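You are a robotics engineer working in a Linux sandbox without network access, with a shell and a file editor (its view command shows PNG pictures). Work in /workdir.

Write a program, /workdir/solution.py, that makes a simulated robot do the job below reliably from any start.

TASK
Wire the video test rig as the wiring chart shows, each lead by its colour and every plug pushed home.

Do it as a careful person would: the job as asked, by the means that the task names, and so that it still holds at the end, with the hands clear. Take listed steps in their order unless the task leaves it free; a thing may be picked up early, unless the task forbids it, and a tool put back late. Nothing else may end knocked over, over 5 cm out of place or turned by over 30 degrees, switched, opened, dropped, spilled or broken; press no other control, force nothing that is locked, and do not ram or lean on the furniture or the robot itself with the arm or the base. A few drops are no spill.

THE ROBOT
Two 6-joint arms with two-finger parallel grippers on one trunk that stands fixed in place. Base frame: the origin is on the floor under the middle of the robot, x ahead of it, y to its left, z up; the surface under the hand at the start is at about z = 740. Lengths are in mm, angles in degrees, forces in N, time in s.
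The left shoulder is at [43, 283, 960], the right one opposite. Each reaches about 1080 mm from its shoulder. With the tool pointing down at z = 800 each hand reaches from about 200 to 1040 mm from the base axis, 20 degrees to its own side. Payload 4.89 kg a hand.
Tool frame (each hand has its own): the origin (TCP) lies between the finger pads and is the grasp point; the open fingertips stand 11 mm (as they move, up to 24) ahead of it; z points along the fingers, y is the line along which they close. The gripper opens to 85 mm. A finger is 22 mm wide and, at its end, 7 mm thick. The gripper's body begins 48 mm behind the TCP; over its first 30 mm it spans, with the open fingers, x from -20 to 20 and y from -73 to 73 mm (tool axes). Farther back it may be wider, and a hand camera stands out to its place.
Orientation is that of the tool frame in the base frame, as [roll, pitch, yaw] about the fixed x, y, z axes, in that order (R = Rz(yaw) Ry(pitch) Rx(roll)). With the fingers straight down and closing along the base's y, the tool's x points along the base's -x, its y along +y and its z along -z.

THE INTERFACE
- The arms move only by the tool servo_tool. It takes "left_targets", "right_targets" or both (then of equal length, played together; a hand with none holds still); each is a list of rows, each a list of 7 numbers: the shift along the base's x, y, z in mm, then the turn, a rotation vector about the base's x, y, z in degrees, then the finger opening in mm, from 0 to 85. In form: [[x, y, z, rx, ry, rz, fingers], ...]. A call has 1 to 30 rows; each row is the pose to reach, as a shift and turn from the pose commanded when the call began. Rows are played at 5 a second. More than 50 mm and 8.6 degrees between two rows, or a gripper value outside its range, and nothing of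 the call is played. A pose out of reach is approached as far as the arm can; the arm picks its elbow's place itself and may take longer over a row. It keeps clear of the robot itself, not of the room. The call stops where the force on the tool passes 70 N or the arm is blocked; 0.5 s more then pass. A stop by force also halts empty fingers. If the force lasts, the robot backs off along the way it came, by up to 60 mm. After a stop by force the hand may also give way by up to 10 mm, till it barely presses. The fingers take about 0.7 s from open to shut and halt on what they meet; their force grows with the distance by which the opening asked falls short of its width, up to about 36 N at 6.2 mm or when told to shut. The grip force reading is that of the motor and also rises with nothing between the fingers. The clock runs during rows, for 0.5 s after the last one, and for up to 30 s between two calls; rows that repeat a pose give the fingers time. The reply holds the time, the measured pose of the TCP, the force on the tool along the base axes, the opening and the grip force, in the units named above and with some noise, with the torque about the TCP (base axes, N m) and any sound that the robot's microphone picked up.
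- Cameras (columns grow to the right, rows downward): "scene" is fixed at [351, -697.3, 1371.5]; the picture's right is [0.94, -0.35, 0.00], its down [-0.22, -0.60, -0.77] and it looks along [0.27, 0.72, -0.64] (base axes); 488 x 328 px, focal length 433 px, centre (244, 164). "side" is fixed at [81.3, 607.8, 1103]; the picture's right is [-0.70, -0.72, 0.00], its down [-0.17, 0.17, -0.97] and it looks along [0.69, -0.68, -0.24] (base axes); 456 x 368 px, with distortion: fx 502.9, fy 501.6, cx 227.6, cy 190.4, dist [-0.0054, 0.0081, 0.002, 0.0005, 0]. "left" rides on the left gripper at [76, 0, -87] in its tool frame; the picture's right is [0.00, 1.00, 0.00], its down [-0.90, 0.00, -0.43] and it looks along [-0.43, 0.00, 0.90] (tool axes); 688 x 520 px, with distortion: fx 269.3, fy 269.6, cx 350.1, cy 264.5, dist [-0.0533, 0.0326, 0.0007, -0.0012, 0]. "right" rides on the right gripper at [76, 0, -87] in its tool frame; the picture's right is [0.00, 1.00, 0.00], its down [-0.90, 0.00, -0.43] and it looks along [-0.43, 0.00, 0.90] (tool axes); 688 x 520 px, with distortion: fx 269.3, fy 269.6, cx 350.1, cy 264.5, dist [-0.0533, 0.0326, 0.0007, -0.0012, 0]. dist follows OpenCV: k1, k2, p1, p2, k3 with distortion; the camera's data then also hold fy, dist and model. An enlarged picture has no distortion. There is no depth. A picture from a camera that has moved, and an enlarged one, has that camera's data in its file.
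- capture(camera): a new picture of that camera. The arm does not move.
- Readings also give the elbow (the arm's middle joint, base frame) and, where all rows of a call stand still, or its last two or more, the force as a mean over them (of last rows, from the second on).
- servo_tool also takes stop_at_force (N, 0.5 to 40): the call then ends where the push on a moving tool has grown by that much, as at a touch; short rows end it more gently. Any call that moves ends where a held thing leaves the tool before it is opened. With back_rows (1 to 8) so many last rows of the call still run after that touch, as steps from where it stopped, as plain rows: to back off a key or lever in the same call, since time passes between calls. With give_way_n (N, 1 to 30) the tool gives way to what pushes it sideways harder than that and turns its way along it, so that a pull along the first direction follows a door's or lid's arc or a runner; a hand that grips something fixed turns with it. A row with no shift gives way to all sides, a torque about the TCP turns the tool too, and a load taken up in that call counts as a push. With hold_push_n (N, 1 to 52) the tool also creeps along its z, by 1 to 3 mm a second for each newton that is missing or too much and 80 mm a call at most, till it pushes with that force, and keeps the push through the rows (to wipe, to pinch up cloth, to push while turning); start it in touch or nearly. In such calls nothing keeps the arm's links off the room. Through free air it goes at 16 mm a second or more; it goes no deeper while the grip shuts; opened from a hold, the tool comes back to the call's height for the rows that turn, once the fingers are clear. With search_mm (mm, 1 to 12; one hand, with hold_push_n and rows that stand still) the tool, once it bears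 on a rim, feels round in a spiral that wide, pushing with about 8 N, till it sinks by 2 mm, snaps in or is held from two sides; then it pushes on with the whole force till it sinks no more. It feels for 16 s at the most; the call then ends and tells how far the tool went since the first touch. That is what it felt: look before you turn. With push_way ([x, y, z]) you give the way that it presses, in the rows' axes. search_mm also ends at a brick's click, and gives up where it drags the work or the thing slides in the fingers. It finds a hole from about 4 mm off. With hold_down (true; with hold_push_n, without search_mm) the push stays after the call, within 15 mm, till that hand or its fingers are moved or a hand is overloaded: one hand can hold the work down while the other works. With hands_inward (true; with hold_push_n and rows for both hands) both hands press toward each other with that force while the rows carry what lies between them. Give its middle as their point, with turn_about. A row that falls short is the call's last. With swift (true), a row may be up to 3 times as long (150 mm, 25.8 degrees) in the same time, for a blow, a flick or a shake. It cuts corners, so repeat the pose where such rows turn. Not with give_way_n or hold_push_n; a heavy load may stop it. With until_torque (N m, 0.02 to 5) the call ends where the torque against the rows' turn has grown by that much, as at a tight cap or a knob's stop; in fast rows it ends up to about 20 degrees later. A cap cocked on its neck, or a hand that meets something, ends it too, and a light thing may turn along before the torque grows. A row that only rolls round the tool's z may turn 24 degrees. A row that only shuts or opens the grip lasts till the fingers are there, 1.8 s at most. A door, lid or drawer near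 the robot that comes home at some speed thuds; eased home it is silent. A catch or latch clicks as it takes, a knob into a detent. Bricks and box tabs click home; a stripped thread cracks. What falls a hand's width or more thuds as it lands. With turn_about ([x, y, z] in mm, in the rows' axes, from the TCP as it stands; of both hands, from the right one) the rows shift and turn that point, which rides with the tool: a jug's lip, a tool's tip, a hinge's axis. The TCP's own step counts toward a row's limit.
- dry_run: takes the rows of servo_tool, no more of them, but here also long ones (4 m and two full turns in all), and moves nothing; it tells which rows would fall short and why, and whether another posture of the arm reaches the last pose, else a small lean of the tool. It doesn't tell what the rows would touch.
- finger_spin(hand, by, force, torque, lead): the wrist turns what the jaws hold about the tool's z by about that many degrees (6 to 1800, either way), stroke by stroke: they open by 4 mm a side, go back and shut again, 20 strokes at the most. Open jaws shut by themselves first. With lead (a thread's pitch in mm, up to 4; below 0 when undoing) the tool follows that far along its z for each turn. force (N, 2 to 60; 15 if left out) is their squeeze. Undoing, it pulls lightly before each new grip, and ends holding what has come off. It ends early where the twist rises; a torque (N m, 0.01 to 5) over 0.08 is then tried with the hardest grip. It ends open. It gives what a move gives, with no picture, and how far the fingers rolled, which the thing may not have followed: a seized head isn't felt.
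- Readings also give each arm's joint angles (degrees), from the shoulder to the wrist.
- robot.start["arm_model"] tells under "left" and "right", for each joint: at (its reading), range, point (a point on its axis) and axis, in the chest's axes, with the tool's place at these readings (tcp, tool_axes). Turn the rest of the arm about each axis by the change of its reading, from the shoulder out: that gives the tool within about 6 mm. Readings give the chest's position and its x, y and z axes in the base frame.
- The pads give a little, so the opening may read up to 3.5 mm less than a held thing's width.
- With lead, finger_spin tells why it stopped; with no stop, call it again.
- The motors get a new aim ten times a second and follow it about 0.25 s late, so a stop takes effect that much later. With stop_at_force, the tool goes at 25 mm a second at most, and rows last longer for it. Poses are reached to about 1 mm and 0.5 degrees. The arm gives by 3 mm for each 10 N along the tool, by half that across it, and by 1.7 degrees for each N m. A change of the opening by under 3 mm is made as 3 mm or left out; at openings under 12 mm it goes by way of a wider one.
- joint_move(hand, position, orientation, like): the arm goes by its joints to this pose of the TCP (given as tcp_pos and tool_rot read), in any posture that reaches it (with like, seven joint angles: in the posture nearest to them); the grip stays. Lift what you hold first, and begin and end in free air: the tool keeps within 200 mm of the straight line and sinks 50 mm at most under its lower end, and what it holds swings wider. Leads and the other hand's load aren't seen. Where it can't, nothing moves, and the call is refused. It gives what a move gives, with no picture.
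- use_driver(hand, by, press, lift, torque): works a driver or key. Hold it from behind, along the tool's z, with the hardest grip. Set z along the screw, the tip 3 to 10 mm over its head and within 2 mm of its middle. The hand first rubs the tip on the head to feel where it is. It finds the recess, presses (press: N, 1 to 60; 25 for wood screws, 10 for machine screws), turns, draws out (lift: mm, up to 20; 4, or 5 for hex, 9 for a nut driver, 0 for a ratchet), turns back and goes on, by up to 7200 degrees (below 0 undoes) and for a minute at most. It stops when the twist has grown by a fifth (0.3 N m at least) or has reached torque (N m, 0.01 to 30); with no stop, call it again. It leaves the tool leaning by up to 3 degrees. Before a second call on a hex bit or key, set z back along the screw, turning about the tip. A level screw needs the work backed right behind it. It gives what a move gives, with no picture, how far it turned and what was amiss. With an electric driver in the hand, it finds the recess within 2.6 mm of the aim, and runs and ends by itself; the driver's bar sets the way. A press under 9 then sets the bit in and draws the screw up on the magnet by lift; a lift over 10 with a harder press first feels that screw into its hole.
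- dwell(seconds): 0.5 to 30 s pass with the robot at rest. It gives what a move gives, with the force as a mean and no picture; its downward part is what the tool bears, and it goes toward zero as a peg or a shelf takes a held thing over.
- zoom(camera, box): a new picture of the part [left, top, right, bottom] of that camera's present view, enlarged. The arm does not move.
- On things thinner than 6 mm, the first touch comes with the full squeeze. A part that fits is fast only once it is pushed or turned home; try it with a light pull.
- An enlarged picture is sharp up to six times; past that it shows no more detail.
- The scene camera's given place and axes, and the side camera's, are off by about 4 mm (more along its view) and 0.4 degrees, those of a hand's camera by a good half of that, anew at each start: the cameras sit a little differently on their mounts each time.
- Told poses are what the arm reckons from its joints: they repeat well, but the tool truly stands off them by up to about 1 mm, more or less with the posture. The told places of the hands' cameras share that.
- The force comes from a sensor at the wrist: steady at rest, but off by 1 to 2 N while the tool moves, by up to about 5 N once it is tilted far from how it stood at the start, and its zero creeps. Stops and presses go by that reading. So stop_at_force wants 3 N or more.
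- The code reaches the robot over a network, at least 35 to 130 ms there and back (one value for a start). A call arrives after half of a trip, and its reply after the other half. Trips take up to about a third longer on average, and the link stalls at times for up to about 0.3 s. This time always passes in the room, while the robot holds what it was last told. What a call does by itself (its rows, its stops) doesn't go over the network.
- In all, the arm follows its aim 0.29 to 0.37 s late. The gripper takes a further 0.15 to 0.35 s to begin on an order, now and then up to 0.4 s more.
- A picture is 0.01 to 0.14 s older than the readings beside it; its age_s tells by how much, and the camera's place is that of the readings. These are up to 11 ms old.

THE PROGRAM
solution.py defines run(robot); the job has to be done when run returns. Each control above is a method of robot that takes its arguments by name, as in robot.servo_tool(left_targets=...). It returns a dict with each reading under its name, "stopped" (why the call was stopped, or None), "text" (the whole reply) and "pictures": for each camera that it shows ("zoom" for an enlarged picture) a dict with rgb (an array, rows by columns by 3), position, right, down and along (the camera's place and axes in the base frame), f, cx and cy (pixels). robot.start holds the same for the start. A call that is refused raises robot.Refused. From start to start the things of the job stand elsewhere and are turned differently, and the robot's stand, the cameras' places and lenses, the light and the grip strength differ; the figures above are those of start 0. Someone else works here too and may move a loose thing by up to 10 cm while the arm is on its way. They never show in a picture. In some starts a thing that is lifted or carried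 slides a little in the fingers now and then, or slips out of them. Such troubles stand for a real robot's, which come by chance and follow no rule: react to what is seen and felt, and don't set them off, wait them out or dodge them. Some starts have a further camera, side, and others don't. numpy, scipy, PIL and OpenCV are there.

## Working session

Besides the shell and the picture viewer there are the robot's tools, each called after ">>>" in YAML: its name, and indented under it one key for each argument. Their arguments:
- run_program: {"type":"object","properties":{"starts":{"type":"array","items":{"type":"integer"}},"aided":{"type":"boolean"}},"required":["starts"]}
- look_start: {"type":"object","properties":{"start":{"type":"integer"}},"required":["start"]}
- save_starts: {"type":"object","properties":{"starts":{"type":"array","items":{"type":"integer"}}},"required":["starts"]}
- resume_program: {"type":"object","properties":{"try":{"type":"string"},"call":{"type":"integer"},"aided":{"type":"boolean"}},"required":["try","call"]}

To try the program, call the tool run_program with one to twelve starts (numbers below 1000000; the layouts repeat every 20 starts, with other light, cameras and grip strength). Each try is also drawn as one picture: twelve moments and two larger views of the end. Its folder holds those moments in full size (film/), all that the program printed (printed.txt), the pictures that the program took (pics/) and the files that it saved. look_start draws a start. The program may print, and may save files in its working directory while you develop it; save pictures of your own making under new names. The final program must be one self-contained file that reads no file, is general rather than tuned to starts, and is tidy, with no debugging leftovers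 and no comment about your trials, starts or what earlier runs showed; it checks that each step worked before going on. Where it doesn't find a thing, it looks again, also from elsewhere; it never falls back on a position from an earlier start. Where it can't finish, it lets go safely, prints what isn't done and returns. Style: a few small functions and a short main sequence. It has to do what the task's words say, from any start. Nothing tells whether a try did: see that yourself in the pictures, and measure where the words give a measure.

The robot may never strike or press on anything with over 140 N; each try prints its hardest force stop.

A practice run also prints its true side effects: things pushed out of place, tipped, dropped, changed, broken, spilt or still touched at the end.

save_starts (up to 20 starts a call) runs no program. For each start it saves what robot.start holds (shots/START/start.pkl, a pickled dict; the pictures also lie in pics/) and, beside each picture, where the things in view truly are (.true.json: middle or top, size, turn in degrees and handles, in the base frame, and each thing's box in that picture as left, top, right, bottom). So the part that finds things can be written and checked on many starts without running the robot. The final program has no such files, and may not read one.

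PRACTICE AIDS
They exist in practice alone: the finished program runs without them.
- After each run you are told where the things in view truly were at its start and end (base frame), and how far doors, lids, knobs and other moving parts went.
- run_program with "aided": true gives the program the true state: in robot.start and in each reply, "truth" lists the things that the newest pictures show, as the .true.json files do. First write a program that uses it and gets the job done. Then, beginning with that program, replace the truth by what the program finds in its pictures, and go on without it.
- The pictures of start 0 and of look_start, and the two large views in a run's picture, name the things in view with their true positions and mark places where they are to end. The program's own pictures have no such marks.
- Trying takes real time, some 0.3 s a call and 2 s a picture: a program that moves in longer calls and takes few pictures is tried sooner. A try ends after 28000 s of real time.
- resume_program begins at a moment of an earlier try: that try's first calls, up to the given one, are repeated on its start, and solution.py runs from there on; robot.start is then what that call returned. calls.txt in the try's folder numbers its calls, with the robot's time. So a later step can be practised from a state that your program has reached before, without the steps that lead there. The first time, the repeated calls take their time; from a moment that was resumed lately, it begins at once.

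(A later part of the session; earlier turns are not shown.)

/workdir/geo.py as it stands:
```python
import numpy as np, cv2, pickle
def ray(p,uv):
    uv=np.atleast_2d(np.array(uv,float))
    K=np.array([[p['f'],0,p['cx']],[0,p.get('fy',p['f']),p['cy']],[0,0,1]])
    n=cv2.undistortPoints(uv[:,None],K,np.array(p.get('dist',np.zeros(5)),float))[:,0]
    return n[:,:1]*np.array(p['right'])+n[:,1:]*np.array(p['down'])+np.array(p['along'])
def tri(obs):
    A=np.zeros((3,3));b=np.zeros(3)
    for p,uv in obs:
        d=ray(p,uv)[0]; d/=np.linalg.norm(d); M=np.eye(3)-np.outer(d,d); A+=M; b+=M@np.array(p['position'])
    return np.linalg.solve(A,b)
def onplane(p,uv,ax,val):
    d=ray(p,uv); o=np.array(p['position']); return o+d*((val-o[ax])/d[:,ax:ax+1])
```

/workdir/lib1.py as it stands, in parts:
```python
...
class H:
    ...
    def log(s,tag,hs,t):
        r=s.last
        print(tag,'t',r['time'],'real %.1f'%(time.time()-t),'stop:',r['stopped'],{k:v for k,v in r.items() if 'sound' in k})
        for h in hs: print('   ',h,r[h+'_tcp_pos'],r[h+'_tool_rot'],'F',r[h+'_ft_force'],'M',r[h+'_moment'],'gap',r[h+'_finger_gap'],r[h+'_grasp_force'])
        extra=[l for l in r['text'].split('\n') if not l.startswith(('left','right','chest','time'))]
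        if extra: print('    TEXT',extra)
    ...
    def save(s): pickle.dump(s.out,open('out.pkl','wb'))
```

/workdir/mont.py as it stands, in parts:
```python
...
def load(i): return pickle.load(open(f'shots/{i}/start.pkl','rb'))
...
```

View /workdir/v/b.png

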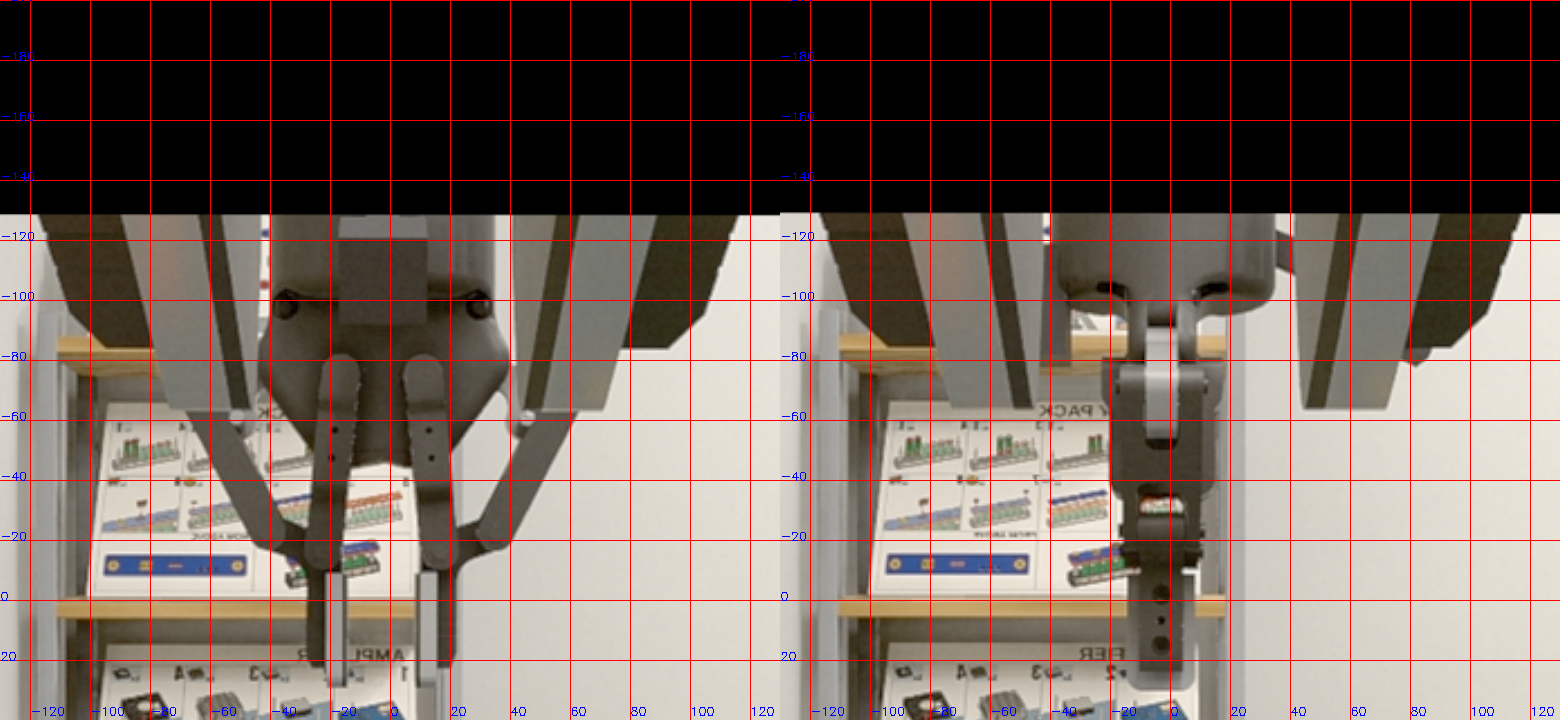

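View /workdir/v/a.png

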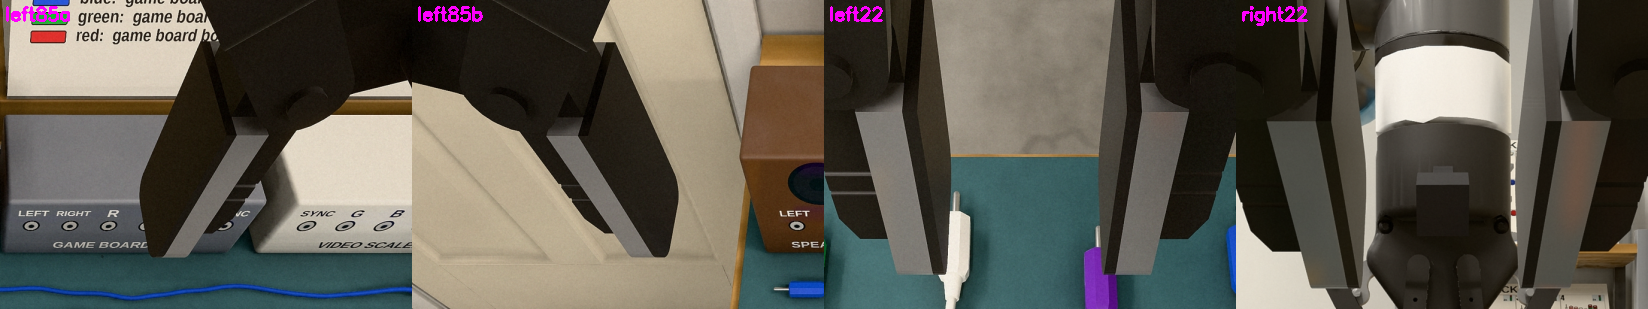

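```bash
cd /workdir; python3 - <<'E'
from geo import *
from PIL import Image
np.set_printoptions(precision=2,suppress=True)
o=pickle.load(open('runs/007_start17/out.pkl','rb'))
def proj(p,X):
    d=X-p['position']; c=np.stack([d@p['right'],d@p['down'],d@p['along']],-1)
    return np.stack([p['cx']+p['f']*c[...,0]/c[...,2],p['cy']+p['f']*c[...,1]/c[...,2]],-1).astype(np.float32)
ims=[]
for n,y0 in (('left22',-30),('right22',-30),('left85a',-75),('left85b',15),('right85a',-75),('right85b',15)):
    p=o[n]; t,R=p['left' if n[0]=='l' else 'right_']; print(n,p['gap'],R.T@(p['position']-t),R.T@p['along'],p['f'])
    z0=-25 if '22' in n else -38
    u,v=np.meshgrid(y0+np.arange(0,60,1/8),z0+np.arange(0,60,1/8))
    X=t+11*R[:,0]+u[...,None]*R[:,1]+v[...,None]*R[:,2]
    m=proj(p,X); im=cv2.remap(p['rgb'],m[...,0],m[...,1],cv2.INTER_LINEAR)
    im=(255*(im/255.)**0.6).astype(np.uint8)
    g=im.mean(2)
    row=g[200:280].mean(0); d=np.gradient(cv2.GaussianBlur(row[None],(0,0),1)[0])
    pk=[i for i in range(1,479) if abs(d[i])>3 and abs(d[i])>=abs(d[i-1]) and abs(d[i])>abs(d[i+1])]
    print('  y edges',[(round(y0+i/8,2),int(d[i])) for i in pk])
    for i in pk:
        if d[i]>0 and i+40<480:
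            col=g[:,i+10:i+30].mean(1); e=np.gradient(cv2.GaussianBlur(col[None],(0,0),1)[0])
            print('     z edges at',round(y0+(i+20)/8,1),[(round(z0+j/8,2),int(e[j])) for j in range(1,479) if abs(e[j])>2.5 and abs(e[j])>=abs(e[j-1]) and abs(e[j])>abs(e[j+1])])
    ims.append(im)
Image.fromarray(np.vstack([np.hstack(ims[:3]),np.hstack(ims[3:])])).resize((1080,720)).save('v/b.png')
E
```

```text
left22 (22.4, 22.0) [ 75.55   0.9  -87.93] [-0.43 -0.    0.9 ] 1529.4
  y edges [(-25.12, 7), (-24.5, 6), (-23.88, 8), (-21.38, -15), (-15.88, 31), (-10.88, -30), (-9.38, 15), (-8.0, 4), (7.75, -5), (8.25, 17), (9.38, 8), (10.12, -11), (10.75, -15), (12.5, -5), (14.12, 32), (19.0, -33), (24.38, 16), (25.5, -9)]
     z edges at -22.6 [(-6.5, 2), (-5.88, 2), (-5.12, -3), (30.25, -40)]
     z edges at -22.0 [(-7.12, 2), (-6.5, 2), (-5.88, 2), (-5.12, -3), (-2.62, 2), (30.25, -40)]
     z edges at -21.4 [(-6.5, 2), (-5.88, 2), (-5.12, -4), (1.12, 2), (1.88, -3), (30.25, -40)]
     z edges at -13.4 [(-13.88, 5), (-12.62, 8), (20.5, -12), (30.25, -29)]
     z edges at -6.9 [(-5.25, -4), (8.5, 3), (13.38, -2), (14.0, 2), (30.25, -39)]
     z edges at -5.5 [(-5.62, -6), (-5.25, -8), (30.25, -37)]
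     z edges at 10.8 [(5.25, 10), (21.75, -2), (22.38, -6), (27.88, -3), (30.12, -32)]
     z edges at 11.9 [(20.38, 13), (22.25, -3), (27.5, -4), (30.12, -50)]
     z edges at 16.6 [(-14.62, 2), (-13.5, 6), (-12.75, 8), (20.38, -6), (30.12, -45)]
     z edges at 26.9 [(30.12, -45)]
right22 (22.4, 22.0) [ 76.27  -1.02 -87.58] [-0.43 -0.    0.9 ] 1529.4
  y edges [(-25.75, 10), (-25.0, -35), (-19.25, 27), (-14.0, -24), (-12.25, 27), (-10.38, 6), (-10.0, 8), (-9.38, -21), (7.0, 20), (8.12, -12), (10.75, -20), (12.38, 22), (17.75, -27), (23.38, 39), (24.25, -14)]
     z edges at -23.2 [(1.88, 3), (5.88, 3), (13.62, 3), (15.5, 2), (16.0, 15), (16.5, -14), (16.88, 3), (17.38, -4), (18.25, -3), (18.75, -2), (19.62, -4), (20.5, 4), (24.5, 10), (27.75, -2), (29.5, 9), (30.88, -9), (32.0, -44)]
     z edges at -16.8 [(-10.0, 18), (25.38, 4), (25.88, -17), (29.62, 3), (32.0, -41)]
     z edges at -9.8 [(-6.75, 2), (-6.38, -2), (-5.38, 3), (-2.62, -3), (0.38, -6), (1.38, 8), (6.62, -8), (7.75, 8), (11.38, -5), (11.88, 2), (14.25, -3), (24.62, 3), (25.25, -5), (25.62, 4), (27.12, 13), (27.62, -5), (28.0, 5), (28.5, 3), (29.62, 7), (32.0, -66)]
     z edges at -7.9 [(-20.88, -2), (-19.12, 6), (-8.38, -7), (-8.0, -7), (-6.38, -3), (-5.5, 2), (-2.62, -2), (7.75, -6), (8.5, -3), (9.25, 3), (11.75, 6), (29.12, 2), (31.38, 2), (32.0, -43)]
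     z edges at -7.5 [(-21.25, -3), (-19.5, 7), (-9.62, -3), (-8.5, -8), (-8.0, -7), (7.75, -6), (11.75, 4), (31.38, 2), (32.0, -37)]
     z edges at 9.5 [(18.38, -2), (22.62, 5), (30.62, 4), (32.0, -68)]
     z edges at 14.9 [(-11.75, 2), (-10.0, 13), (25.5, 6), (25.88, -9), (32.0, -52)]
     z edges at 25.9 [(7.75, 3), (8.38, 3), (9.0, 3), (9.62, 3), (10.25, 3), (10.88, 2), (11.5, 2), (12.12, 2), (12.75, 2), (13.25, 2), (13.88, 3), (14.5, 2), (15.12, 3), (15.75, 3), (16.38, 3), (17.0, 3), (17.62, 2), (18.25, 2), (18.88, 2), (19.5, 2), (32.0, -71)]
left85a (85.1, 85.1) [ 76.6  -0.  -87.8] [-0.43 -0.    0.9 ] 908.9
  y edges [(-74.38, 6), (-69.5, 3), (-69.12, -5), (-68.12, -3), (-67.75, 5), (-66.0, -3), (-64.88, 4), (-61.75, -4), (-60.75, -3), (-56.88, -3), (-56.5, 14), (-54.75, 3), (-53.75, 3), (-53.12, 3), (-52.38, -30), (-48.62, 35), (-43.62, -31), (-33.0, 4), (-32.25, 5), (-30.0, 3), (-28.75, 3), (-28.25, -6), (-23.5, 3), (-22.25, -3), (-20.38, 3), (-18.5, -3), (-16.5, 3), (-16.12, -3)]
     z edges at -71.9 [(-24.75, 8), (-24.25, 8), (-23.75, 8), (-23.25, 8), (-22.75, 8), (-22.25, 9), (-7.88, -3), (6.5, -2), (7.38, -24), (7.88, 5), (8.38, 2)]
     z edges at -67.0 [(-31.38, 6), (-30.38, 3), (-28.75, 50), (-8.0, -3), (-6.25, -20), (-5.75, 6), (-4.75, 12), (-3.38, -21), (-2.88, 10), (-2.0, -15), (-1.12, 14), (-0.5, -8), (-0.12, 20), (6.5, -2), (7.38, -24), (7.88, 5), (20.5, 5), (21.62, -7)]
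     z edges at -65.2 [(-33.5, 10), (-33.0, 8), (-32.5, 8), (-32.0, -12), (-31.38, 13), (-31.0, -6), (-29.62, -4), (-28.75, 49), (-8.0, -3), (-6.25, -18), (-5.88, 8), (-5.62, -3), (-5.38, 4), (-5.12, -7), (-4.75, 15), (-2.62, -4), (-0.88, 4), (6.62, -2), (7.38, -24), (7.88, 6), (19.75, -3), (20.38, 5), (21.38, -6)]
     z edges at -62.4 [(-34.5, 36), (-32.0, -31), (-31.38, 10), (-31.0, -11), (-29.5, -4), (-28.75, 50), (-9.0, -3), (-8.25, -3), (6.38, -4), (7.25, -7), (7.75, 5), (19.75, -3), (20.38, 5), (21.62, -6)]
     z edges at -54.0 [(-27.0, 8), (-26.12, 13), (-19.75, -4), (-19.0, -4), (-18.38, -5), (-17.88, -4), (-13.62, 2), (-13.25, 2), (-12.88, 3), (-12.12, 3), (-11.75, 3), (-11.25, 3), (-10.75, 3), (-9.5, 4), (-8.62, -4), (-8.12, -5), (-6.25, 15), (-5.88, -8), (-5.12, 7), (-4.75, -15), (-2.88, -3), (6.62, -3), (7.12, -3), (7.75, 5)]
     z edges at -52.2 [(-25.88, 16), (-20.88, -3), (-20.0, -3), (-14.25, 4), (-13.62, 11), (-12.75, -9), (-9.75, 10), (-9.0, -10), (-8.38, -2), (-6.12, 5), (-5.62, 3), (-4.75, -6), (-3.38, -3), (-2.88, 8), (-2.0, -13), (-1.12, 16), (-0.5, -18), (-0.12, 11), (6.62, -2), (7.25, -4), (7.75, 5)]
     z edges at -51.2 [(-33.62, 2), (-25.75, 4), (-13.5, 11), (-12.75, -16), (-9.75, 12), (-9.12, -14), (-5.12, -2), (-3.38, -3), (-2.88, 10), (-2.0, -13), (-1.12, 19), (-0.5, -21), (-0.12, 13), (0.62, 3), (7.12, -4), (7.88, 5)]
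     z edges at -50.6 [(-33.62, 2), (-13.5, 13), (-12.75, -15), (-9.62, 12), (-9.12, -13), (-2.0, -5), (-1.12, 13), (-0.5, -13), (-0.12, 9), (0.62, 8), (6.62, -2), (7.12, -4), (7.88, 5)]
     z edges at -46.1 [(-25.88, 4), (-25.38, 3), (-24.62, 15), (9.12, -17)]
     z edges at -30.5 [(-32.0, -31), (-31.38, 9), (-31.0, -11), (-28.62, 20), (-9.5, 4), (-8.5, -5), (-8.12, -5), (-6.5, 7), (-6.12, -2), (-4.5, -6), (-3.25, -6), (-2.88, 7), (-2.0, -6), (-1.25, 5), (-0.62, -7), (-0.12, 5), (3.62, 19), (4.0, -10), (4.38, 5), (4.75, -7), (5.12, 7), (5.62, -17), (7.38, -5), (7.88, 4)]
     z edges at -29.8 [(-32.0, -36), (-31.38, 9), (-31.0, -12), (-29.38, -2), (-28.62, 23), (-9.5, 4), (-8.62, -5), (-8.12, -5), (-6.5, 16), (-6.12, -10), (-5.62, 9), (-5.25, -8), (-4.5, -8), (-3.38, -11), (-2.88, 15), (-2.0, -16), (-1.12, 14), (-0.5, -19), (-0.12, 11), (3.62, 16), (4.0, -9), (4.38, 6), (4.75, -8), (5.12, 6), (5.62, -17), (7.38, -5), (7.88, 3)]
     z edges at -27.5 [(-32.0, -36), (-31.38, 7), (-31.0, -12), (-29.5, -2), (-28.62, 23), (-9.5, 4), (-8.5, -5), (-8.0, -5), (-6.5, 6), (-4.5, -5), (-3.25, -5), (-2.75, 4), (-0.62, -4), (-0.25, 5), (3.62, 16), (4.0, -16), (4.38, 13), (4.75, -14), (5.25, 12), (5.62, -17), (7.25, -5), (7.88, 3), (8.25, 2)]
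     z edges at -26.2 [(-32.0, -35), (-31.38, 6), (-31.0, -12), (-28.62, 23), (-9.5, 4), (-8.5, -5), (-8.0, -5), (3.62, 21), (4.0, -11), (4.38, 10), (4.88, -12), (5.25, 6), (5.62, -19), (7.25, -7), (7.88, 3)]
     z edges at -21.0 [(-32.0, -34), (-31.0, -11), (-29.38, -2), (-28.62, 22), (-9.5, 3), (-8.0, -5), (-6.12, 16), (-5.5, 4), (-5.12, 3), (-4.75, -19), (-3.38, -11), (-3.0, 15), (-2.0, -16), (-1.12, 13), (-0.5, -18), (-0.12, 11), (3.62, 14), (4.0, -12), (4.5, 10), (4.75, -3), (5.12, 8), (5.5, -18), (7.25, -7), (7.88, 3)]
     z edges at -17.9 [(-32.0, -34), (-31.0, -12), (-28.62, 22), (-9.5, 3), (-8.38, -5), (-6.25, 9), (-5.88, -5), (-5.25, -2), (-4.75, -4), (7.25, -7), (7.88, 3), (21.25, 6)]
left85b (85.1, 85.1) [ 76.6  -0.  -87.8] [-0.43 -0.    0.9 ] 905.5
  y edges [(15.25, 6), (15.62, -7), (21.25, 4), (21.75, 4), (32.88, -5), (33.38, -4), (34.62, -3), (35.25, -3), (35.88, -3), (44.62, 32), (49.62, -33), (53.25, 39), (66.88, -4)]
     z edges at 17.8 [(-19.62, -9), (7.5, 4), (20.12, -5), (21.62, 12)]
     z edges at 23.8 []
     z edges at 24.2 []
     z edges at 47.1 [(-26.25, 3), (-25.75, 4), (-25.25, 2), (-24.62, 11), (9.12, 13)]
     z edges at 55.8 [(-28.0, 5), (-26.75, 8), (-26.38, 9)]
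right85a (85.1, 85.1) [ 74.45  -0.55 -86.83] [-0.43 -0.    0.9 ] 908.9
  y edges [(-54.25, -41), (-50.62, 28), (-45.5, -30), (-36.5, 4), (-36.0, 4), (-35.62, 4), (-35.25, 4), (-34.75, 4), (-33.5, 6), (-23.75, -6), (-22.25, -18), (-20.38, -5)]
     z edges at -48.1 [(-26.62, 4), (-25.25, 10), (9.5, 11)]
     z edges at -34.0 [(-10.25, 2), (-8.62, 3), (-8.25, 3), (-7.5, 3)]
     z edges at -33.5 [(-10.75, 2), (-10.25, 2), (-9.38, 2), (-8.62, 3)]
     z edges at -33.1 [(-10.25, 2), (-9.5, 2)]
     z edges at -32.8 []
     z edges at -32.2 []
     z edges at -31.0 [(19.0, -2), (20.12, -2)]
right85b (85.1, 85.1) [ 74.45  -0.55 -86.83] [-0.43 -0.    0.9 ] 905.5
  y edges [(15.5, -3), (15.88, 3), (17.5, 3), (24.25, -5), (24.75, 3), (25.5, -6), (25.88, 8), (31.25, -6), (31.75, 3), (32.38, -12), (33.25, -5), (34.25, -4), (35.12, -4), (44.62, 31), (49.75, -29), (53.38, 17), (55.38, 3), (60.75, -3), (63.5, -3), (66.88, 4), (68.62, -5), (73.88, 3)]
     z edges at 18.4 [(-30.25, -28), (-29.62, 6), (-29.25, -9), (-27.75, -4), (-27.12, 47), (-5.5, -4), (-4.25, 4), (7.25, -25), (7.75, 4), (17.88, 5), (20.75, 10), (21.62, -13)]
     z edges at 20.0 [(-30.25, -30), (-29.62, 7), (-29.25, -8), (-27.75, -4), (-27.12, 45), (3.75, -8), (4.5, -2), (5.5, 3), (7.25, -24), (7.75, 4), (17.88, 9), (20.75, 3)]
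     z edges at 27.2 [(-30.25, -34), (-29.62, 5), (-29.25, -9), (-27.75, -4), (-27.0, 45), (-2.25, -4), (-0.38, 3), (3.75, -14), (4.25, 5), (4.62, -8), (5.5, 11), (7.25, -25), (7.75, 4), (19.62, 3), (20.38, 2)]
     z edges at 28.4 [(-30.25, -34), (-29.75, 5), (-29.25, -9), (-27.75, -4), (-27.0, 45), (3.75, -13), (4.12, 6), (5.0, -8), (5.5, 14), (7.25, -26), (7.75, 4), (19.88, 3), (20.62, 3), (21.62, -2)]
     z edges at 34.2 [(-9.38, 3), (-8.88, 3), (-8.38, 4), (-7.62, 3), (-6.75, 3), (-6.0, 3), (-5.5, 3), (-4.75, 3), (-2.25, -5), (-0.38, 3), (3.75, -17), (4.12, 9), (4.5, -7), (4.88, 7), (5.25, -11), (5.62, 16), (6.0, -2), (7.25, -26), (7.75, 3), (8.12, 2), (21.38, 2)]
     z edges at 47.1 [(-26.5, 6), (-25.12, 14), (9.62, -12)]
     z edges at 55.9 [(-26.88, 24), (-7.62, -4), (7.38, 2)]
     z edges at 57.9 [(-33.25, 21), (-30.12, -15), (-29.5, 3), (-29.12, -5), (-28.38, 3), (-27.75, -3), (-27.5, -2), (-27.0, 25), (-7.12, -5), (-5.5, 9), (-5.0, -7), (-4.5, 8), (-4.0, -10), (7.25, -5), (8.0, 3)]
     z edges at 69.4 [(-25.38, 6), (-24.88, 7), (-24.38, 7), (-23.88, 6), (-23.38, 7), (-22.88, 6), (-7.12, -5), (-5.75, 5), (-3.75, -5), (-2.62, -4), (-2.12, 4), (-0.25, -4), (3.75, 18), (4.12, -8), (4.88, -2), (5.25, 5), (5.62, -17), (7.25, -6), (8.12, 2), (20.5, 2), (21.25, -6)]
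```

View /workdir/v/b.png

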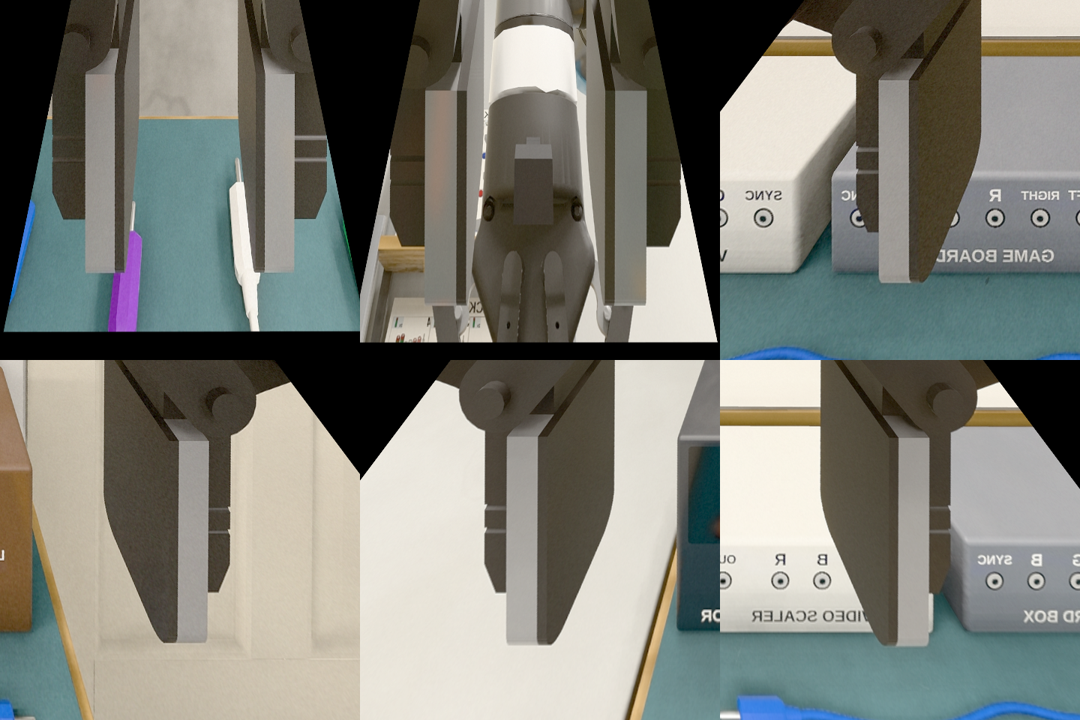

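```bash
cd /workdir
cat > p1.py <<'E'
import cv2
import numpy as np
from scipy.spatial.transform import Rotation

HANDS = ("left", "right")
UP = np.array([0.0, 0.0, 1.0])

# A plug's frame has its origin on the body's front face and x along the pin (mm).
PIN, BODY, RADIUS = 14.0, 30.0, 6.5
GRIP_AT = 18.0          # the fingers' middle, behind the front face
SOCKET_HEIGHT = 42.0    # above the mat
OPEN = 22.0             # finger opening that straddles one plug
TIP = 24.1              # fingertips ahead of the TCP at that opening
HUES = {"red": 0, "orange": 24, "yellow": 46, "green": 132, "blue": 222, "purple": 278}


# ---------------------------------------------------------------- geometry

def frame(point=(0, 0, 0), yaw=0.0, lean=0.0, pitch=0.0):
    """Pose at a point, turned about z (yaw), then its own x (lean), then nose up (pitch)."""
    pose = np.eye(4)
    pose[:3, :3] = Rotation.from_euler("ZXY", [yaw, lean, -pitch], degrees=True).as_matrix()
    pose[:3, 3] = point
    return pose


def apply(pose, points):
    return np.asarray(points, float) @ pose[:3, :3].T + pose[:3, 3]


def yaw_of(pose):
    return np.degrees(np.arctan2(pose[1, 0], pose[0, 0]))


FINGERS_DOWN = np.diag([-1.0, 1.0, -1.0, 1.0])


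def circle(x, radius, count=8):
    """Corners of a regular polygon round the x axis, with a flat side up."""
    angles = (np.arange(count) + 0.5) * 2 * np.pi / count
    reach = radius / np.cos(np.pi / count)
    return np.stack([np.full(count, x), reach * np.cos(angles), reach * np.sin(angles)], 1)


PLUG_BODY = np.vstack([circle(0, RADIUS), circle(2 - BODY, RADIUS), circle(-BODY, 5.3)])
PLUG_TAIL = np.vstack([circle(-BODY, 4.0, 12), circle(-BODY - 10, 3.1, 12)])


# ---------------------------------------------------------------- pictures

class View:
    """A picture and the place of its camera."""

    def __init__(self, picture, position):
        self.rgb = np.ascontiguousarray(picture["rgb"])
        self.position = position
        self.axes = np.array([picture["right"], picture["down"], picture["along"]])
        self.focal, self.centre = picture["f"], np.array([picture["cx"], picture["cy"]])

    def project(self, points):
        local = (points - self.position) @ self.axes.T
        return self.centre + self.focal * local[..., :2] / np.maximum(local[..., 2:], 1.0)

    def flatten(self, pose, xs, ys):
        """The picture as laid onto the xy plane of a pose: a row for each x, a column for each y."""
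        grid = np.stack(np.meshgrid(xs, ys, [0.0], indexing="ij"), -1)[:, :, 0]
        return sample(self.rgb, self.project(apply(pose, grid)))


def sample(image, pixels):
    return cv2.remap(image, pixels.astype(np.float32), None, cv2.INTER_LINEAR)


def brightness(rgb):
    return np.log(rgb.mean(2, dtype=np.float32) + 12)


def likeness(rgb, colour):
    """0 to 1 for each pixel: how much it looks like a lead of that colour."""
    hue, saturation, value = cv2.split(cv2.cvtColor(rgb.astype(np.float32) / 255, cv2.COLOR_RGB2HSV))
    if colour == "white":
        return np.clip((0.42 - saturation) / 0.15, 0, 1) * np.clip((value - 0.4) / 0.35, 0, 1)
    off = np.abs((hue - HUES[colour] + 180) % 360 - 180)
    width = 12 if HUES[colour] < 60 else 26
    return (np.clip((width - off) / 6 + 0.5, 0, 1) * np.clip((saturation - 0.25) / 0.2, 0, 1)
            * np.clip((value - 0.12) / 0.15, 0, 1))


def outline(view, pose, solids):
    """Points on the joint outline of convex solids, and the outward normals there in the picture."""
    pixels = [view.project(apply(pose, solid)).astype(np.float32) for solid in solids]
    hulls = [cv2.convexHull(p, returnPoints=False)[:, 0] for p in pixels]
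    points, normals = [], []
    for solid, flat, hull in zip(solids, pixels, hulls):
        others = [p[h] for p, h in zip(pixels, hulls) if p is not flat]
        for a, b in zip(hull, np.roll(hull, -1)):
            side = flat[b] - flat[a]
            count = int(np.ceil(np.linalg.norm(side) / 8))
            for t in (np.arange(count) + 0.5) / count:
                if all(cv2.pointPolygonTest(o, (flat[a] + t * side).tolist(), False) < 0 for o in others):
                    points.append(solid[a] + t * (solid[b] - solid[a]))
                    normals.append(np.array([side[1], -side[0]]) / np.linalg.norm(side))
    return np.array(points), np.array(normals)


def fit(view, image, pose, edges, spread, rounds=14):
    """Shift and turn a model till the image is brightest inside its edges against outside them.

    spread is the doubt along and about the model's own axes (mm, degrees).
    Returns the best pose and the mean contrast across the edges.
    """
    points, normals = edges
    spread = np.array(spread, float) + 1e-6
    mean, cover = np.zeros(6), np.diag(spread ** 2)
    rng = np.random.default_rng(0)
    pixels_per_mm = view.focal / np.linalg.norm(pose[:3, 3] - view.position)
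    for width in np.geomspace(1.6 * pixels_per_mm, 2.0, rounds):
        tries = rng.multivariate_normal(mean, cover, 900)
        turns = Rotation.from_rotvec(tries[:, 3:], degrees=True).as_matrix()
        pixels = view.project(apply(pose, points @ turns.transpose(0, 2, 1) + tries[:, None, :3]))
        soft = cv2.GaussianBlur(image, (0, 0), width / 1.5)
        contrast = np.clip(sample(soft, pixels - width * normals) - sample(soft, pixels + width * normals),
                           -0.6, 0.6).mean(1)
        best = np.argsort(0.001 * ((tries / spread) ** 2).sum(1) - contrast)[:45]
        mean, cover = tries[best].mean(0), 2.0 * np.cov(tries[best].T)
    change = np.eye(4)
    change[:3, :3], change[:3, 3] = Rotation.from_rotvec(mean[3:], degrees=True).as_matrix(), mean[:3]
    return pose @ change, contrast[best].mean()


def pad_offset(view, tool, gap):
    """How far the pads' light side faces appear off their true place in the tool frame."""
    faces = [np.array([[11, side * (gap / 2 + y), z] for y in (1.5, 6.5) for z in (-10.9, 23.0)])
             for side in (-1, 1)]
    points, normals = outline(view, tool, faces)
    clear = points[:, 2] < 13          # nearer the tips, the background borders on the faces
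    seen, contrast = fit(view, brightness(view.rgb), tool, (points[clear], normals[clear]), (3, 3, 3, 0, 0, 0))
    return (np.linalg.inv(tool) @ seen)[:3, 3], contrast
E
cat > dbg.py <<'E'
import pickle, glob, time
from PIL import Image
np.set_printoptions(precision=2,suppress=True,linewidth=200)
def T(pr):
    t=np.eye(4); t[:3,3]=pr[0]; t[:3,:3]=pr[1]; return t
def draw(view,pose,pts,col=(255,0,255),im=None):
    im=view.rgb.copy() if im is None else im
    for u,v in view.project(apply(pose,pts)): cv2.circle(im,(int(u*16),int(v*16)),20,col,-1,cv2.LINE_AA,4)
    return im
def montage(ims,cols,sc=1,rot=True,names=None,out='v/a.png'):
    o=[]
    for k,i in enumerate(ims):
        if i.dtype!=np.uint8: i=(np.clip(i,0,1)*255).astype(np.uint8)
        if i.ndim==2: i=np.dstack([i]*3)
        i=cv2.resize(np.ascontiguousarray(i[::-1,::-1] if rot else i),None,fx=sc,fy=sc,interpolation=cv2.INTER_AREA)
        if names: cv2.putText(i,str(names[k]),(3,14),0,0.5,(255,0,255),1)
        o.append(i)
    w=max(i.shape[1] for i in o); h=max(i.shape[0] for i in o)
    M=np.zeros((h*((len(o)+cols-1)//cols),w*cols,3),np.uint8)
    for k,i in enumerate(o): M[(k//cols)*h:(k//cols)*h+i.shape[0],(k%cols)*w:(k%cols)*w+i.shape[1]]=i
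    Image.fromarray(M).save(out)
E
cat p1.py dbg.py > t.py; cat >> t.py <<'E'
o=pickle.load(open('runs/007_start17/out.pkl','rb'))
M=np.array([76,0,-87.])
for n,k,g in (('left22','left',0),('right22','right_',1)):
    p=o[n]; tool=T(p[k])
    for d in ([0,0,0],[4,-4,4],[-4,4,4],[5,2,-5]):
        t=time.time(); v=View(p,apply(tool,M+d)); off,c=pad_offset(v,tool,p['gap'][g]); print(n,M+d-off,c,time.time()-t)
E
python3 t.py
```

```text
left22 [ 76.53  -0.73 -86.7 ] 0.5229026 0.2056128978729248
left22 [ 76.47  -0.71 -86.74] 0.51673496 0.21045327186584473
left22 [ 76.37  -0.7  -86.63] 0.5150364 0.2095959186553955
left22 [ 76.54  -0.7  -86.76] 0.51826257 0.19715332984924316
right22 [ 73.08  -0.16 -84.68] 0.5260241 0.19717693328857422
right22 [ 72.99  -0.2  -84.62] 0.58065474 0.1798105239868164
right22 [ 72.41  -0.18 -83.85] 0.50973535 0.1721479892730713
right22 [ 72.95  -0.23 -84.59] 0.58026594 0.1692969799041748
```

```bash
cd /workdir; cat > p2.py <<'E'


# ---------------------------------------------------------------- the robot

class Arms:
    """Both hands: moves to absolute poses, and pictures from their calibrated cameras."""

    def __init__(self, robot):
        self.robot, self.reply = robot, robot.start
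        self.gap = dict.fromkeys(HANDS, OPEN)
        self.lens, self.mount, self.base = {}, {}, {}
        for hand in HANDS:
            picture, into_tool = robot.start["pictures"][hand], np.linalg.inv(self.pose(hand))
            self.mount[hand] = apply(into_tool, picture["position"])
            axes = np.array([picture["right"], picture["down"], picture["along"]]) @ into_tool[:3, :3].T
            self.lens[hand] = axes, picture["f"], np.array([picture["cx"], picture["cy"]]), picture["rgb"].shape
            self.base[hand] = np.array(robot.start["arm_model"][hand]["point"][0])

    def pose(self, hand):
        pose = frame(self.reply[hand + "_tcp_pos"])
        pose[:3, :3] = Rotation.from_euler("xyz", self.reply[hand + "_tool_rot"], degrees=True).as_matrix()
        return pose

    def coordinates(self, hand, pose):
        """Position and angles of a tool pose, its yaw within the turn that the wrist allows."""
        yaw, lean, pitch = Rotation.from_matrix((pose @ FINGERS_DOWN)[:3, :3]).as_euler("ZXY", degrees=True)
        out = pose[:3, 3] - self.base[hand]
        middle = np.degrees(np.arctan2(out[1], out[0])) + np.copysign(12, self.base[hand][1])
        return np.array([*pose[:3, 3], middle + (yaw - middle + 180) % 360 - 180, lean, -pitch])

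    def paths(self, goals, step):
        """For each hand, equally many poses from where it is to its goal."""
        ends = {h: (self.coordinates(h, self.pose(h)), self.coordinates(h, g)) for h, g in goals.items()}
        count = int(max(max(np.linalg.norm((b - a)[:3]) / step, np.abs(b - a)[3:].sum() / 8)
                        for a, b in ends.values())) + 1
        return {h: [frame(c[:3], *c[3:]) @ FINGERS_DOWN for c in np.linspace(a, b, count + 1)]
                for h, (a, b) in ends.items()}

    def rows(self, hand, path):
        """The later poses of a path as rows from its first."""
        turns = [Rotation.from_matrix(p[:3, :3] @ path[0][:3, :3].T).as_rotvec(degrees=True) for p in path]
        return [np.r_[p[:3, 3] - path[0][:3, 3], turn, self.gap[hand]].tolist() for p, turn in zip(path, turns)][1:]

    def move(self, goals, step=40):
        """Moves the hands together, step mm a row at most. Tells whether they got there."""
        paths = self.paths(goals, step)
        for first in range(0, len(next(iter(paths.values()))) - 1, 20):
            rows = {h + "_targets": self.rows(h, path[first:first + 21]) for h, path in paths.items()}
            self.reply = self.robot.servo_tool(**{name: r + r[-1:] for name, r in rows.items()})
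            if self.reply["stopped"]:
                return False
        return all(np.linalg.norm((self.pose(h) - goal)[:3, 3]) < 5 for h, goal in goals.items())

    def shift(self, hand, by, step=10, **options):
        """A straight move from the commanded pose. Tells whether it was stopped."""
        count = int(np.linalg.norm(by) / step) + 1
        rows = [np.r_[np.multiply(by, k / count), 0, 0, 0, self.gap[hand]].tolist() for k in range(1, count + 1)]
        self.reply = self.robot.servo_tool(**{hand + "_targets": rows + rows[-1:]}, **options)
        return bool(self.reply["stopped"])

    def grip(self, hands, gap):
        self.gap.update(dict.fromkeys(hands, gap))
        self.reply = self.robot.servo_tool(**{h + "_targets": [[0, 0, 0, 0, 0, 0, gap]] * 3 for h in hands})

    def look(self, hand, point, width):
        """An enlarged picture round a point, width pixels of the full picture wide."""
        tool = self.pose(hand)
        axes, focal, centre, shape = self.lens[hand]
        local = axes @ (apply(np.linalg.inv(tool), point) - self.mount[hand])
        half = np.array([width, width * shape[0] / shape[1]]) / 2
        middle = np.clip(centre + focal * local[:2] / local[2], half, np.array(shape[1::-1]) - half)
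        box = np.r_[middle - half, middle + half].round().astype(int).tolist()
        picture = self.robot.zoom(camera=hand, box=box)["pictures"]["zoom"]
        return View(picture, apply(tool, self.mount[hand]))

    def calibrate(self, hand):
        """Corrects the camera's place on the hand from where it sees the finger pads."""
        tool = self.pose(hand)
        view = self.look(hand, apply(tool, (11, 0, 4)), 130)
        for _ in range(2):
            offset, contrast = pad_offset(view, tool, self.reply[hand + "_finger_gap"])
            if contrast < 0.2:
                return False
            self.mount[hand] = self.mount[hand] - offset
            view.position = apply(tool, self.mount[hand])
        return True
E
cat > hook.py <<'E'


# ---- debugging hooks (development only)
import pickle, time, sys
np.set_printoptions(precision=1,suppress=True,linewidth=200)
LOG=[]
_look=Arms.look
def _l(self,hand,point,width):
    v=_look(self,hand,point,width)
    LOG.append(dict(who=sys._getframe(1).f_code.co_name,hand=hand,tool=self.pose(hand),gap=self.reply[hand+'_finger_gap'],point=np.array(point),t=self.reply['time'],
        jpg=cv2.imencode('.png',v.rgb)[1],position=v.position.copy(),axes=v.axes,f=v.focal,c=v.centre))
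    return v
Arms.look=_l
def dump(): pickle.dump(LOG,open('log.pkl','wb'))
E
cat >> dbg.py <<'E'
def loadlog(run):
    L=pickle.load(open(sorted(glob.glob(f'runs/{run}*'))[-1]+'/log.pkl','rb'))
    for e in L:
        if 'jpg' in e: e['view']=View(dict(rgb=cv2.imdecode(e['jpg'],1),right=e['axes'][0],down=e['axes'][1],along=e['axes'][2],f=e['f'],cx=e['c'][0],cy=e['c'][1]),e['position'])
    return L
E
cat p1.py p2.py hook.py > solution.py; cat >> solution.py <<'E'
def run(robot):
    a=Arms(robot)
    tr=[t for t in robot.start['truth']['things']] if isinstance(robot.start['truth'],dict) else robot.start['truth']
    a.move({h:frame((640,s*200,1200),0,0,5)@FINGERS_DOWN for h,s in zip(HANDS,(1,-1))})
    for h in HANDS: print(h,a.calibrate(h),a.mount[h])
    for h,s in zip(HANDS,(1,-1)): a.look(h,(680,s*170,750),420)
    P=np.array([t['centre'] for t in tr if 'plug' in t['name']]); c=P.mean(0)
    L=[t for t in tr if 'lead' in t['name']][0]; cs=np.array(L['corners']); d=max((cs[i]-cs[0] for i in range(4)),key=np.linalg.norm)
    yaw=(np.degrees(np.arctan2(d[1],d[0]))-90+90)%180-90
    rig=frame((c[0],c[1],750),yaw)@frame((105,0,0)); print('rig',rig[:3,3],yaw); LOG.append(dict(who='rig',rig=rig,truth=tr))
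    print(a.move({h:rig@frame((-140,s*170,190),0,0,25)@FINGERS_DOWN for h,s in zip(HANDS,(1,-1))}))
    for h,s in zip(HANDS,(1,-1)): a.look(h,apply(rig,(-30,s*170,42)),380)
    print(a.move({h:rig@frame((-130,s*190,250),0,0,-5)@FINGERS_DOWN for h,s in zip(HANDS,(1,-1))}))
    for h,s in zip(HANDS,(1,-1)): a.look(h,apply(rig,(-140,s*190,0)),400)
    print(a.move({'left':rig@frame((-150,30,330),0,0,62)@FINGERS_DOWN,'right':frame((500,-400,1050))@FINGERS_DOWN}))
    a.look('left',apply(rig,(200,30,280)),400)
    r=robot.zoom(camera='left',box=[100,100,300,250]); print(list(r))
    a.move({'left':frame((450,500,1050))@FINGERS_DOWN})
    for h,y in (('right',194),('right',162),('left',-176)):
      for lean in (0,15):
        g=rig@frame((-25,y,63),0,lean*(1 if h=='right' else -1),20)@FINGERS_DOWN
        r=robot.dry_run(**{h+'_targets':a.rows(h,[a.pose(h),g])}); print(h,y,lean,g[:3,3],{k:v for k,v in r.items() if k not in('pictures','truth')})
    dump()
E
```

```text
(no output)
```

>>> run_program:
  starts: [7,10,2]
  aided: true

```text
start 7: the program ran to its end; ended at 16 s after 21 calls; force stops 0; side effects: none; picture: runs/008_start7/film.png
truly, at the start (base frame, mm): video lead middle [728.0, 193.0, 753.0]; jack plug middle [730.0, 425.0, 756.0], turned -68.0 degrees; jack plug middle [725.0, -39.0, 756.0], turned -15.0 degrees; audio lead middle [695.0, 48.0, 753.0]; jack plug middle [697.0, 279.0, 756.0], turned -70.0 degrees; jack plug middle [692.0, -185.0, 756.0], turned -48.0 degrees; video lead middle [665.0, 182.0, 753.0]; jack plug middle [668.0, 414.0, 756.0], turned -70.0 degrees; jack plug middle [663.0, -50.0, 756.0], turned -48.0 degrees; video lead middle [633.0, 62.0, 753.0]; jack plug middle [636.0, 294.0, 756.0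], turned -67.0 degrees; jack plug middle [631.0, -170.0, 756.0], turned -26.0 degrees; audio lead middle [604.0, 200.0, 753.0]; jack plug middle [606.0, 432.0, 756.0], turned -40.0 degrees; jack plug middle [601.0, -32.0, 756.0], turned -19.0 degrees; video lead middle [571.0, 51.0, 753.0]
truly, at the end (base frame, mm): video lead middle [728.0, 193.0, 753.0]; jack plug middle [730.0, 425.0, 756.0], turned -68.0 degrees; jack plug middle [725.0, -39.0, 756.0], turned -15.0 degrees; audio lead middle [695.0, 48.0, 753.0]; jack plug middle [697.0, 279.0, 756.0], turned -70.0 degrees; jack plug middle [692.0, -185.0, 756.0], turned -48.0 degrees; video lead middle [665.0, 182.0, 753.0]; jack plug middle [668.0, 414.0, 756.0], turned -70.0 degrees; jack plug middle [663.0, -50.0, 756.0], turned -48.0 degrees; video lead middle [633.0, 62.0, 753.0]; jack plug middle [636.0, 294.0, 756.0], turned -67.0 degrees; jack plug middle [631.0, -170.0, 756.0], turned -26.0 degrees; audio lead middle [604.0, 200.0, 753.0]; jack plug middle [606.0, 432.0, 756.0], turned -40.0 degrees; jack plug middle [601.0, -32.0, 756.0], turned -19.0 degrees; video lead middle [571.0, 51.0, 753.0]
left True [ 74.6  -0.5 -83.5]
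right True [ 73.3  -2.8 -85.8]
rig [769.9 135.5 750. ] -0.6919443721746461
True
True
True
['stopped', 'text', '3.36 times; it has an f, cx and cy of its own', 'truth', 'pictures']
right 194 0 [747.2 329.8 813. ] {'stopped': None, 'text': 'right hand would fall short: row 1 (row 1: joint 3 at its end (1 is at the shoulder); short by 49.0 mm and 1.0 degrees; no clear posture reaches the last pose from here)', 'right hand would fall short': 'row 1 (row 1: joint 3 at its end (1 is at the shoulder); short by 49.0 mm and 1.0 degrees; no clear posture reaches the last pose from here)'}
right 194 15 [747.2 329.8 813. ] {'stopped': None, 'text': 'every row is in reach', 'every row is in reach': ''}
right 162 0 [746.9 297.8 813. ] {'stopped': None, 'text': 'right hand would fall short: row 1 (row 1: joint 3 at its end (1 is at the shoulder); short by 19.0 mm and 0.0 degrees; no clear posture reaches the last pose from here; it does with the tool turned by [20.0, -21.0, 7.0] degrees about the base axes)', 'right hand would fall short': 'row 1 (row 1: joint 3 at its end (1 is at the shoulder); short by 19.0 mm and 0.0 degrees; no clear posture reaches the last pose from here; it does with the tool turned by [20.0, -21.0, 7.0] degrees about the base axes)'}
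right 162 15 [746.9 297.8 813. ] {'stopped': None, 'text': 'every row is in reach', 'every row is in reach': ''}
left -176 0 [742.8 -40.2 813. ] {'stopped': None, 'text': 'every row is in reach', 'every row is in reach': ''}
left -176 15 [742.8 -40.2 813. ] {'stopped': None, 'text': 'every row is in reach', 'every row is in reach': ''}

start 10: the program ran to its end; ended at 16 s after 21 calls; force stops 0; side effects: none; picture: runs/008_start10/film.png
truly, at the start (base frame, mm): video lead middle [703.0, 68.0, 753.0]; jack plug middle [542.0, 235.0, 756.0], turned -24.0 degrees; jack plug middle [863.0, -100.0, 756.0], turned 30.0 degrees; audio lead middle [781.0, -59.0, 753.0]; jack plug middle [620.0, 108.0, 756.0], turned -26.0 degrees; jack plug middle [942.0, -226.0, 756.0], turned -4.0 degrees; video lead middle [666.0, 16.0, 753.0]; jack plug middle [505.0, 183.0, 756.0], turned -26.0 degrees; jack plug middle [827.0, -151.0, 756.0], turned -4.0 degrees; video lead middle [727.0, -92.0, 753.0]; jack plug middle [566.0, 75.0, 756.0], turned -23.0 degrees; jack plug middle [888.0, -259.0, 756.0], turned 19.0 degrees; audio lead middle [609.0, -14.0, 753.0]; jack plug middle [448.0, 153.0, 756.0], turned 5.0 degrees; jack plug middle [770.0, -181.0, 756.0], turned 25.0 degrees; video lead middle [690.0, -144.0, 753.0]
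truly, at the end (base frame, mm): video lead middle [703.0, 68.0, 753.0]; jack plug middle [542.0, 235.0, 756.0], turned -24.0 degrees; jack plug middle [863.0, -100.0, 756.0], turned 30.0 degrees; audio lead middle [781.0, -59.0, 753.0]; jack plug middle [620.0, 108.0, 756.0], turned -26.0 degrees; jack plug middle [942.0, -226.0, 756.0], turned -4.0 degrees; video lead middle [666.0, 16.0, 753.0]; jack plug middle [505.0, 183.0, 756.0], turned -26.0 degrees; jack plug middle [827.0, -151.0, 756.0], turned -4.0 degrees; video lead middle [727.0, -92.0, 753.0]; jack plug middle [566.0, 75.0, 756.0], turned -23.0 degrees; jack plug middle [888.0, -259.0, 756.0], turned 19.0 degrees; audio lead middle [609.0, -14.0, 753.0]; jack plug middle [448.0, 153.0, 756.0], turned 5.0 degrees; jack plug middle [770.0, -181.0, 756.0], turned 25.0 degrees; video lead middle [690.0, -144.0, 753.0]
left True [ 75.7  -0.6 -83.7]
right True [ 71.1  -1.2 -81.5]
rig [772.9  56.4 750. ] 43.82687154869075
True
True
True
['stopped', 'text', '3.36 times; it has an f, cx and cy of its own', 'truth', 'pictures']
right 194 0 [620.5 179.1 813. ] {'stopped': None, 'text': 'every row is in reach', 'every row is in reach': ''}
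right 194 15 [620.5 179.1 813. ] {'stopped': None, 'text': 'every row is in reach', 'every row is in reach': ''}
right 162 0 [642.6 156.  813. ] {'stopped': None, 'text': 'every row is in reach', 'every row is in reach': ''}
right 162 15 [642.6 156.  813. ] {'stopped': None, 'text': 'every row is in reach', 'every row is in reach': ''}
left -176 0 [876.7 -87.9 813. ] {'stopped': None, 'text': 'left hand would fall short: row 1 (row 1: joint 3 at its end (1 is at the shoulder); short by 25.0 mm and 2.0 degrees; no clear posture reaches the last pose from here; it does with the tool turned by [-20.0, -20.0, -10.0] degrees about the base axes)', 'left hand would fall short': 'row 1 (row 1: joint 3 at its end (1 is at the shoulder); short by 25.0 mm and 2.0 degrees; no clear posture reaches the last pose from here; it does with the tool turned by [-20.0, -20.0, -10.0] degrees about the base axes)'}
left -176 15 [876.7 -87.9 813. ] {'stopped': None, 'text': 'every row is in reach', 'every row is in reach': ''}

start 2: the program ran to its end; ended at 15 s after 21 calls; force stops 0; side effects: none; picture: runs/008_start2/film.png
truly, at the start (base frame, mm): video lead middle [679.0, 102.0, 753.0]; jack plug middle [678.0, 334.0, 756.0], turned -68.0 degrees; jack plug middle [680.0, -130.0, 756.0], turned -14.0 degrees; audio lead middle [649.0, -44.0, 753.0]; jack plug middle [648.0, 188.0, 756.0], turned -69.0 degrees; jack plug middle [649.0, -276.0, 756.0], turned -47.0 degrees; video lead middle [617.0, 90.0, 753.0]; jack plug middle [616.0, 322.0, 756.0], turned -69.0 degrees; jack plug middle [618.0, -142.0, 756.0], turned -47.0 degrees; video lead middle [586.0, -30.0, 753.0]; jack plug middle [586.0, 202.0, 756.0], turned -66.0 degrees; jack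 plug middle [587.0, -262.0, 756.0], turned -25.0 degrees; audio lead middle [555.0, 108.0, 753.0]; jack plug middle [554.0, 340.0, 756.0], turned -39.0 degrees; jack plug middle [556.0, -124.0, 756.0], turned -18.0 degrees; video lead middle [525.0, -42.0, 753.0]
truly, at the end (base frame, mm): video lead middle [679.0, 102.0, 753.0]; jack plug middle [678.0, 334.0, 756.0], turned -68.0 degrees; jack plug middle [680.0, -130.0, 756.0], turned -14.0 degrees; audio lead middle [649.0, -44.0, 753.0]; jack plug middle [648.0, 188.0, 756.0], turned -69.0 degrees; jack plug middle [649.0, -276.0, 756.0], turned -47.0 degrees; video lead middle [617.0, 90.0, 753.0]; jack plug middle [616.0, 322.0, 756.0], turned -69.0 degrees; jack plug middle [618.0, -142.0, 756.0], turned -47.0 degrees; video lead middle [586.0, -30.0, 753.0]; jack plug middle [586.0, 202.0, 756.0], turned -66.0 degrees; jack plug middle [587.0, -262.0, 756.0], turned -25.0 degrees; audio lead middle [555.0, 108.0, 753.0]; jack plug middle [554.0, 340.0, 756.0], turned -39.0 degrees; jack plug middle [556.0, -124.0, 756.0], turned -18.0 degrees; video lead middle [525.0, -42.0, 753.0]
left True [ 75.5  -1.2 -82.7]
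right True [ 77.2   0.3 -87.2]
rig [722.2  45.7 750. ] 0.27678905217777583
True
True
True
['stopped', 'text', '3.36 times; it has an f, cx and cy of its own', 'truth', 'pictures']
right 194 0 [696.3 239.6 813. ] {'stopped': None, 'text': 'every row is in reach', 'every row is in reach': ''}
right 194 15 [696.3 239.6 813. ] {'stopped': None, 'text': 'every row is in reach', 'every row is in reach': ''}
right 162 0 [696.4 207.6 813. ] {'stopped': None, 'text': 'every row is in reach', 'every row is in reach': ''}
right 162 15 [696.4 207.6 813. ] {'stopped': None, 'text': 'every row is in reach', 'every row is in reach': ''}
left -176 0 [ 698.  -130.4  813. ] {'stopped': None, 'text': 'every row is in reach', 'every row is in reach': ''}
left -176 15 [ 698.  -130.4  813. ] {'stopped': None, 'text': 'every row is in reach', 'every row is in reach': ''}
```

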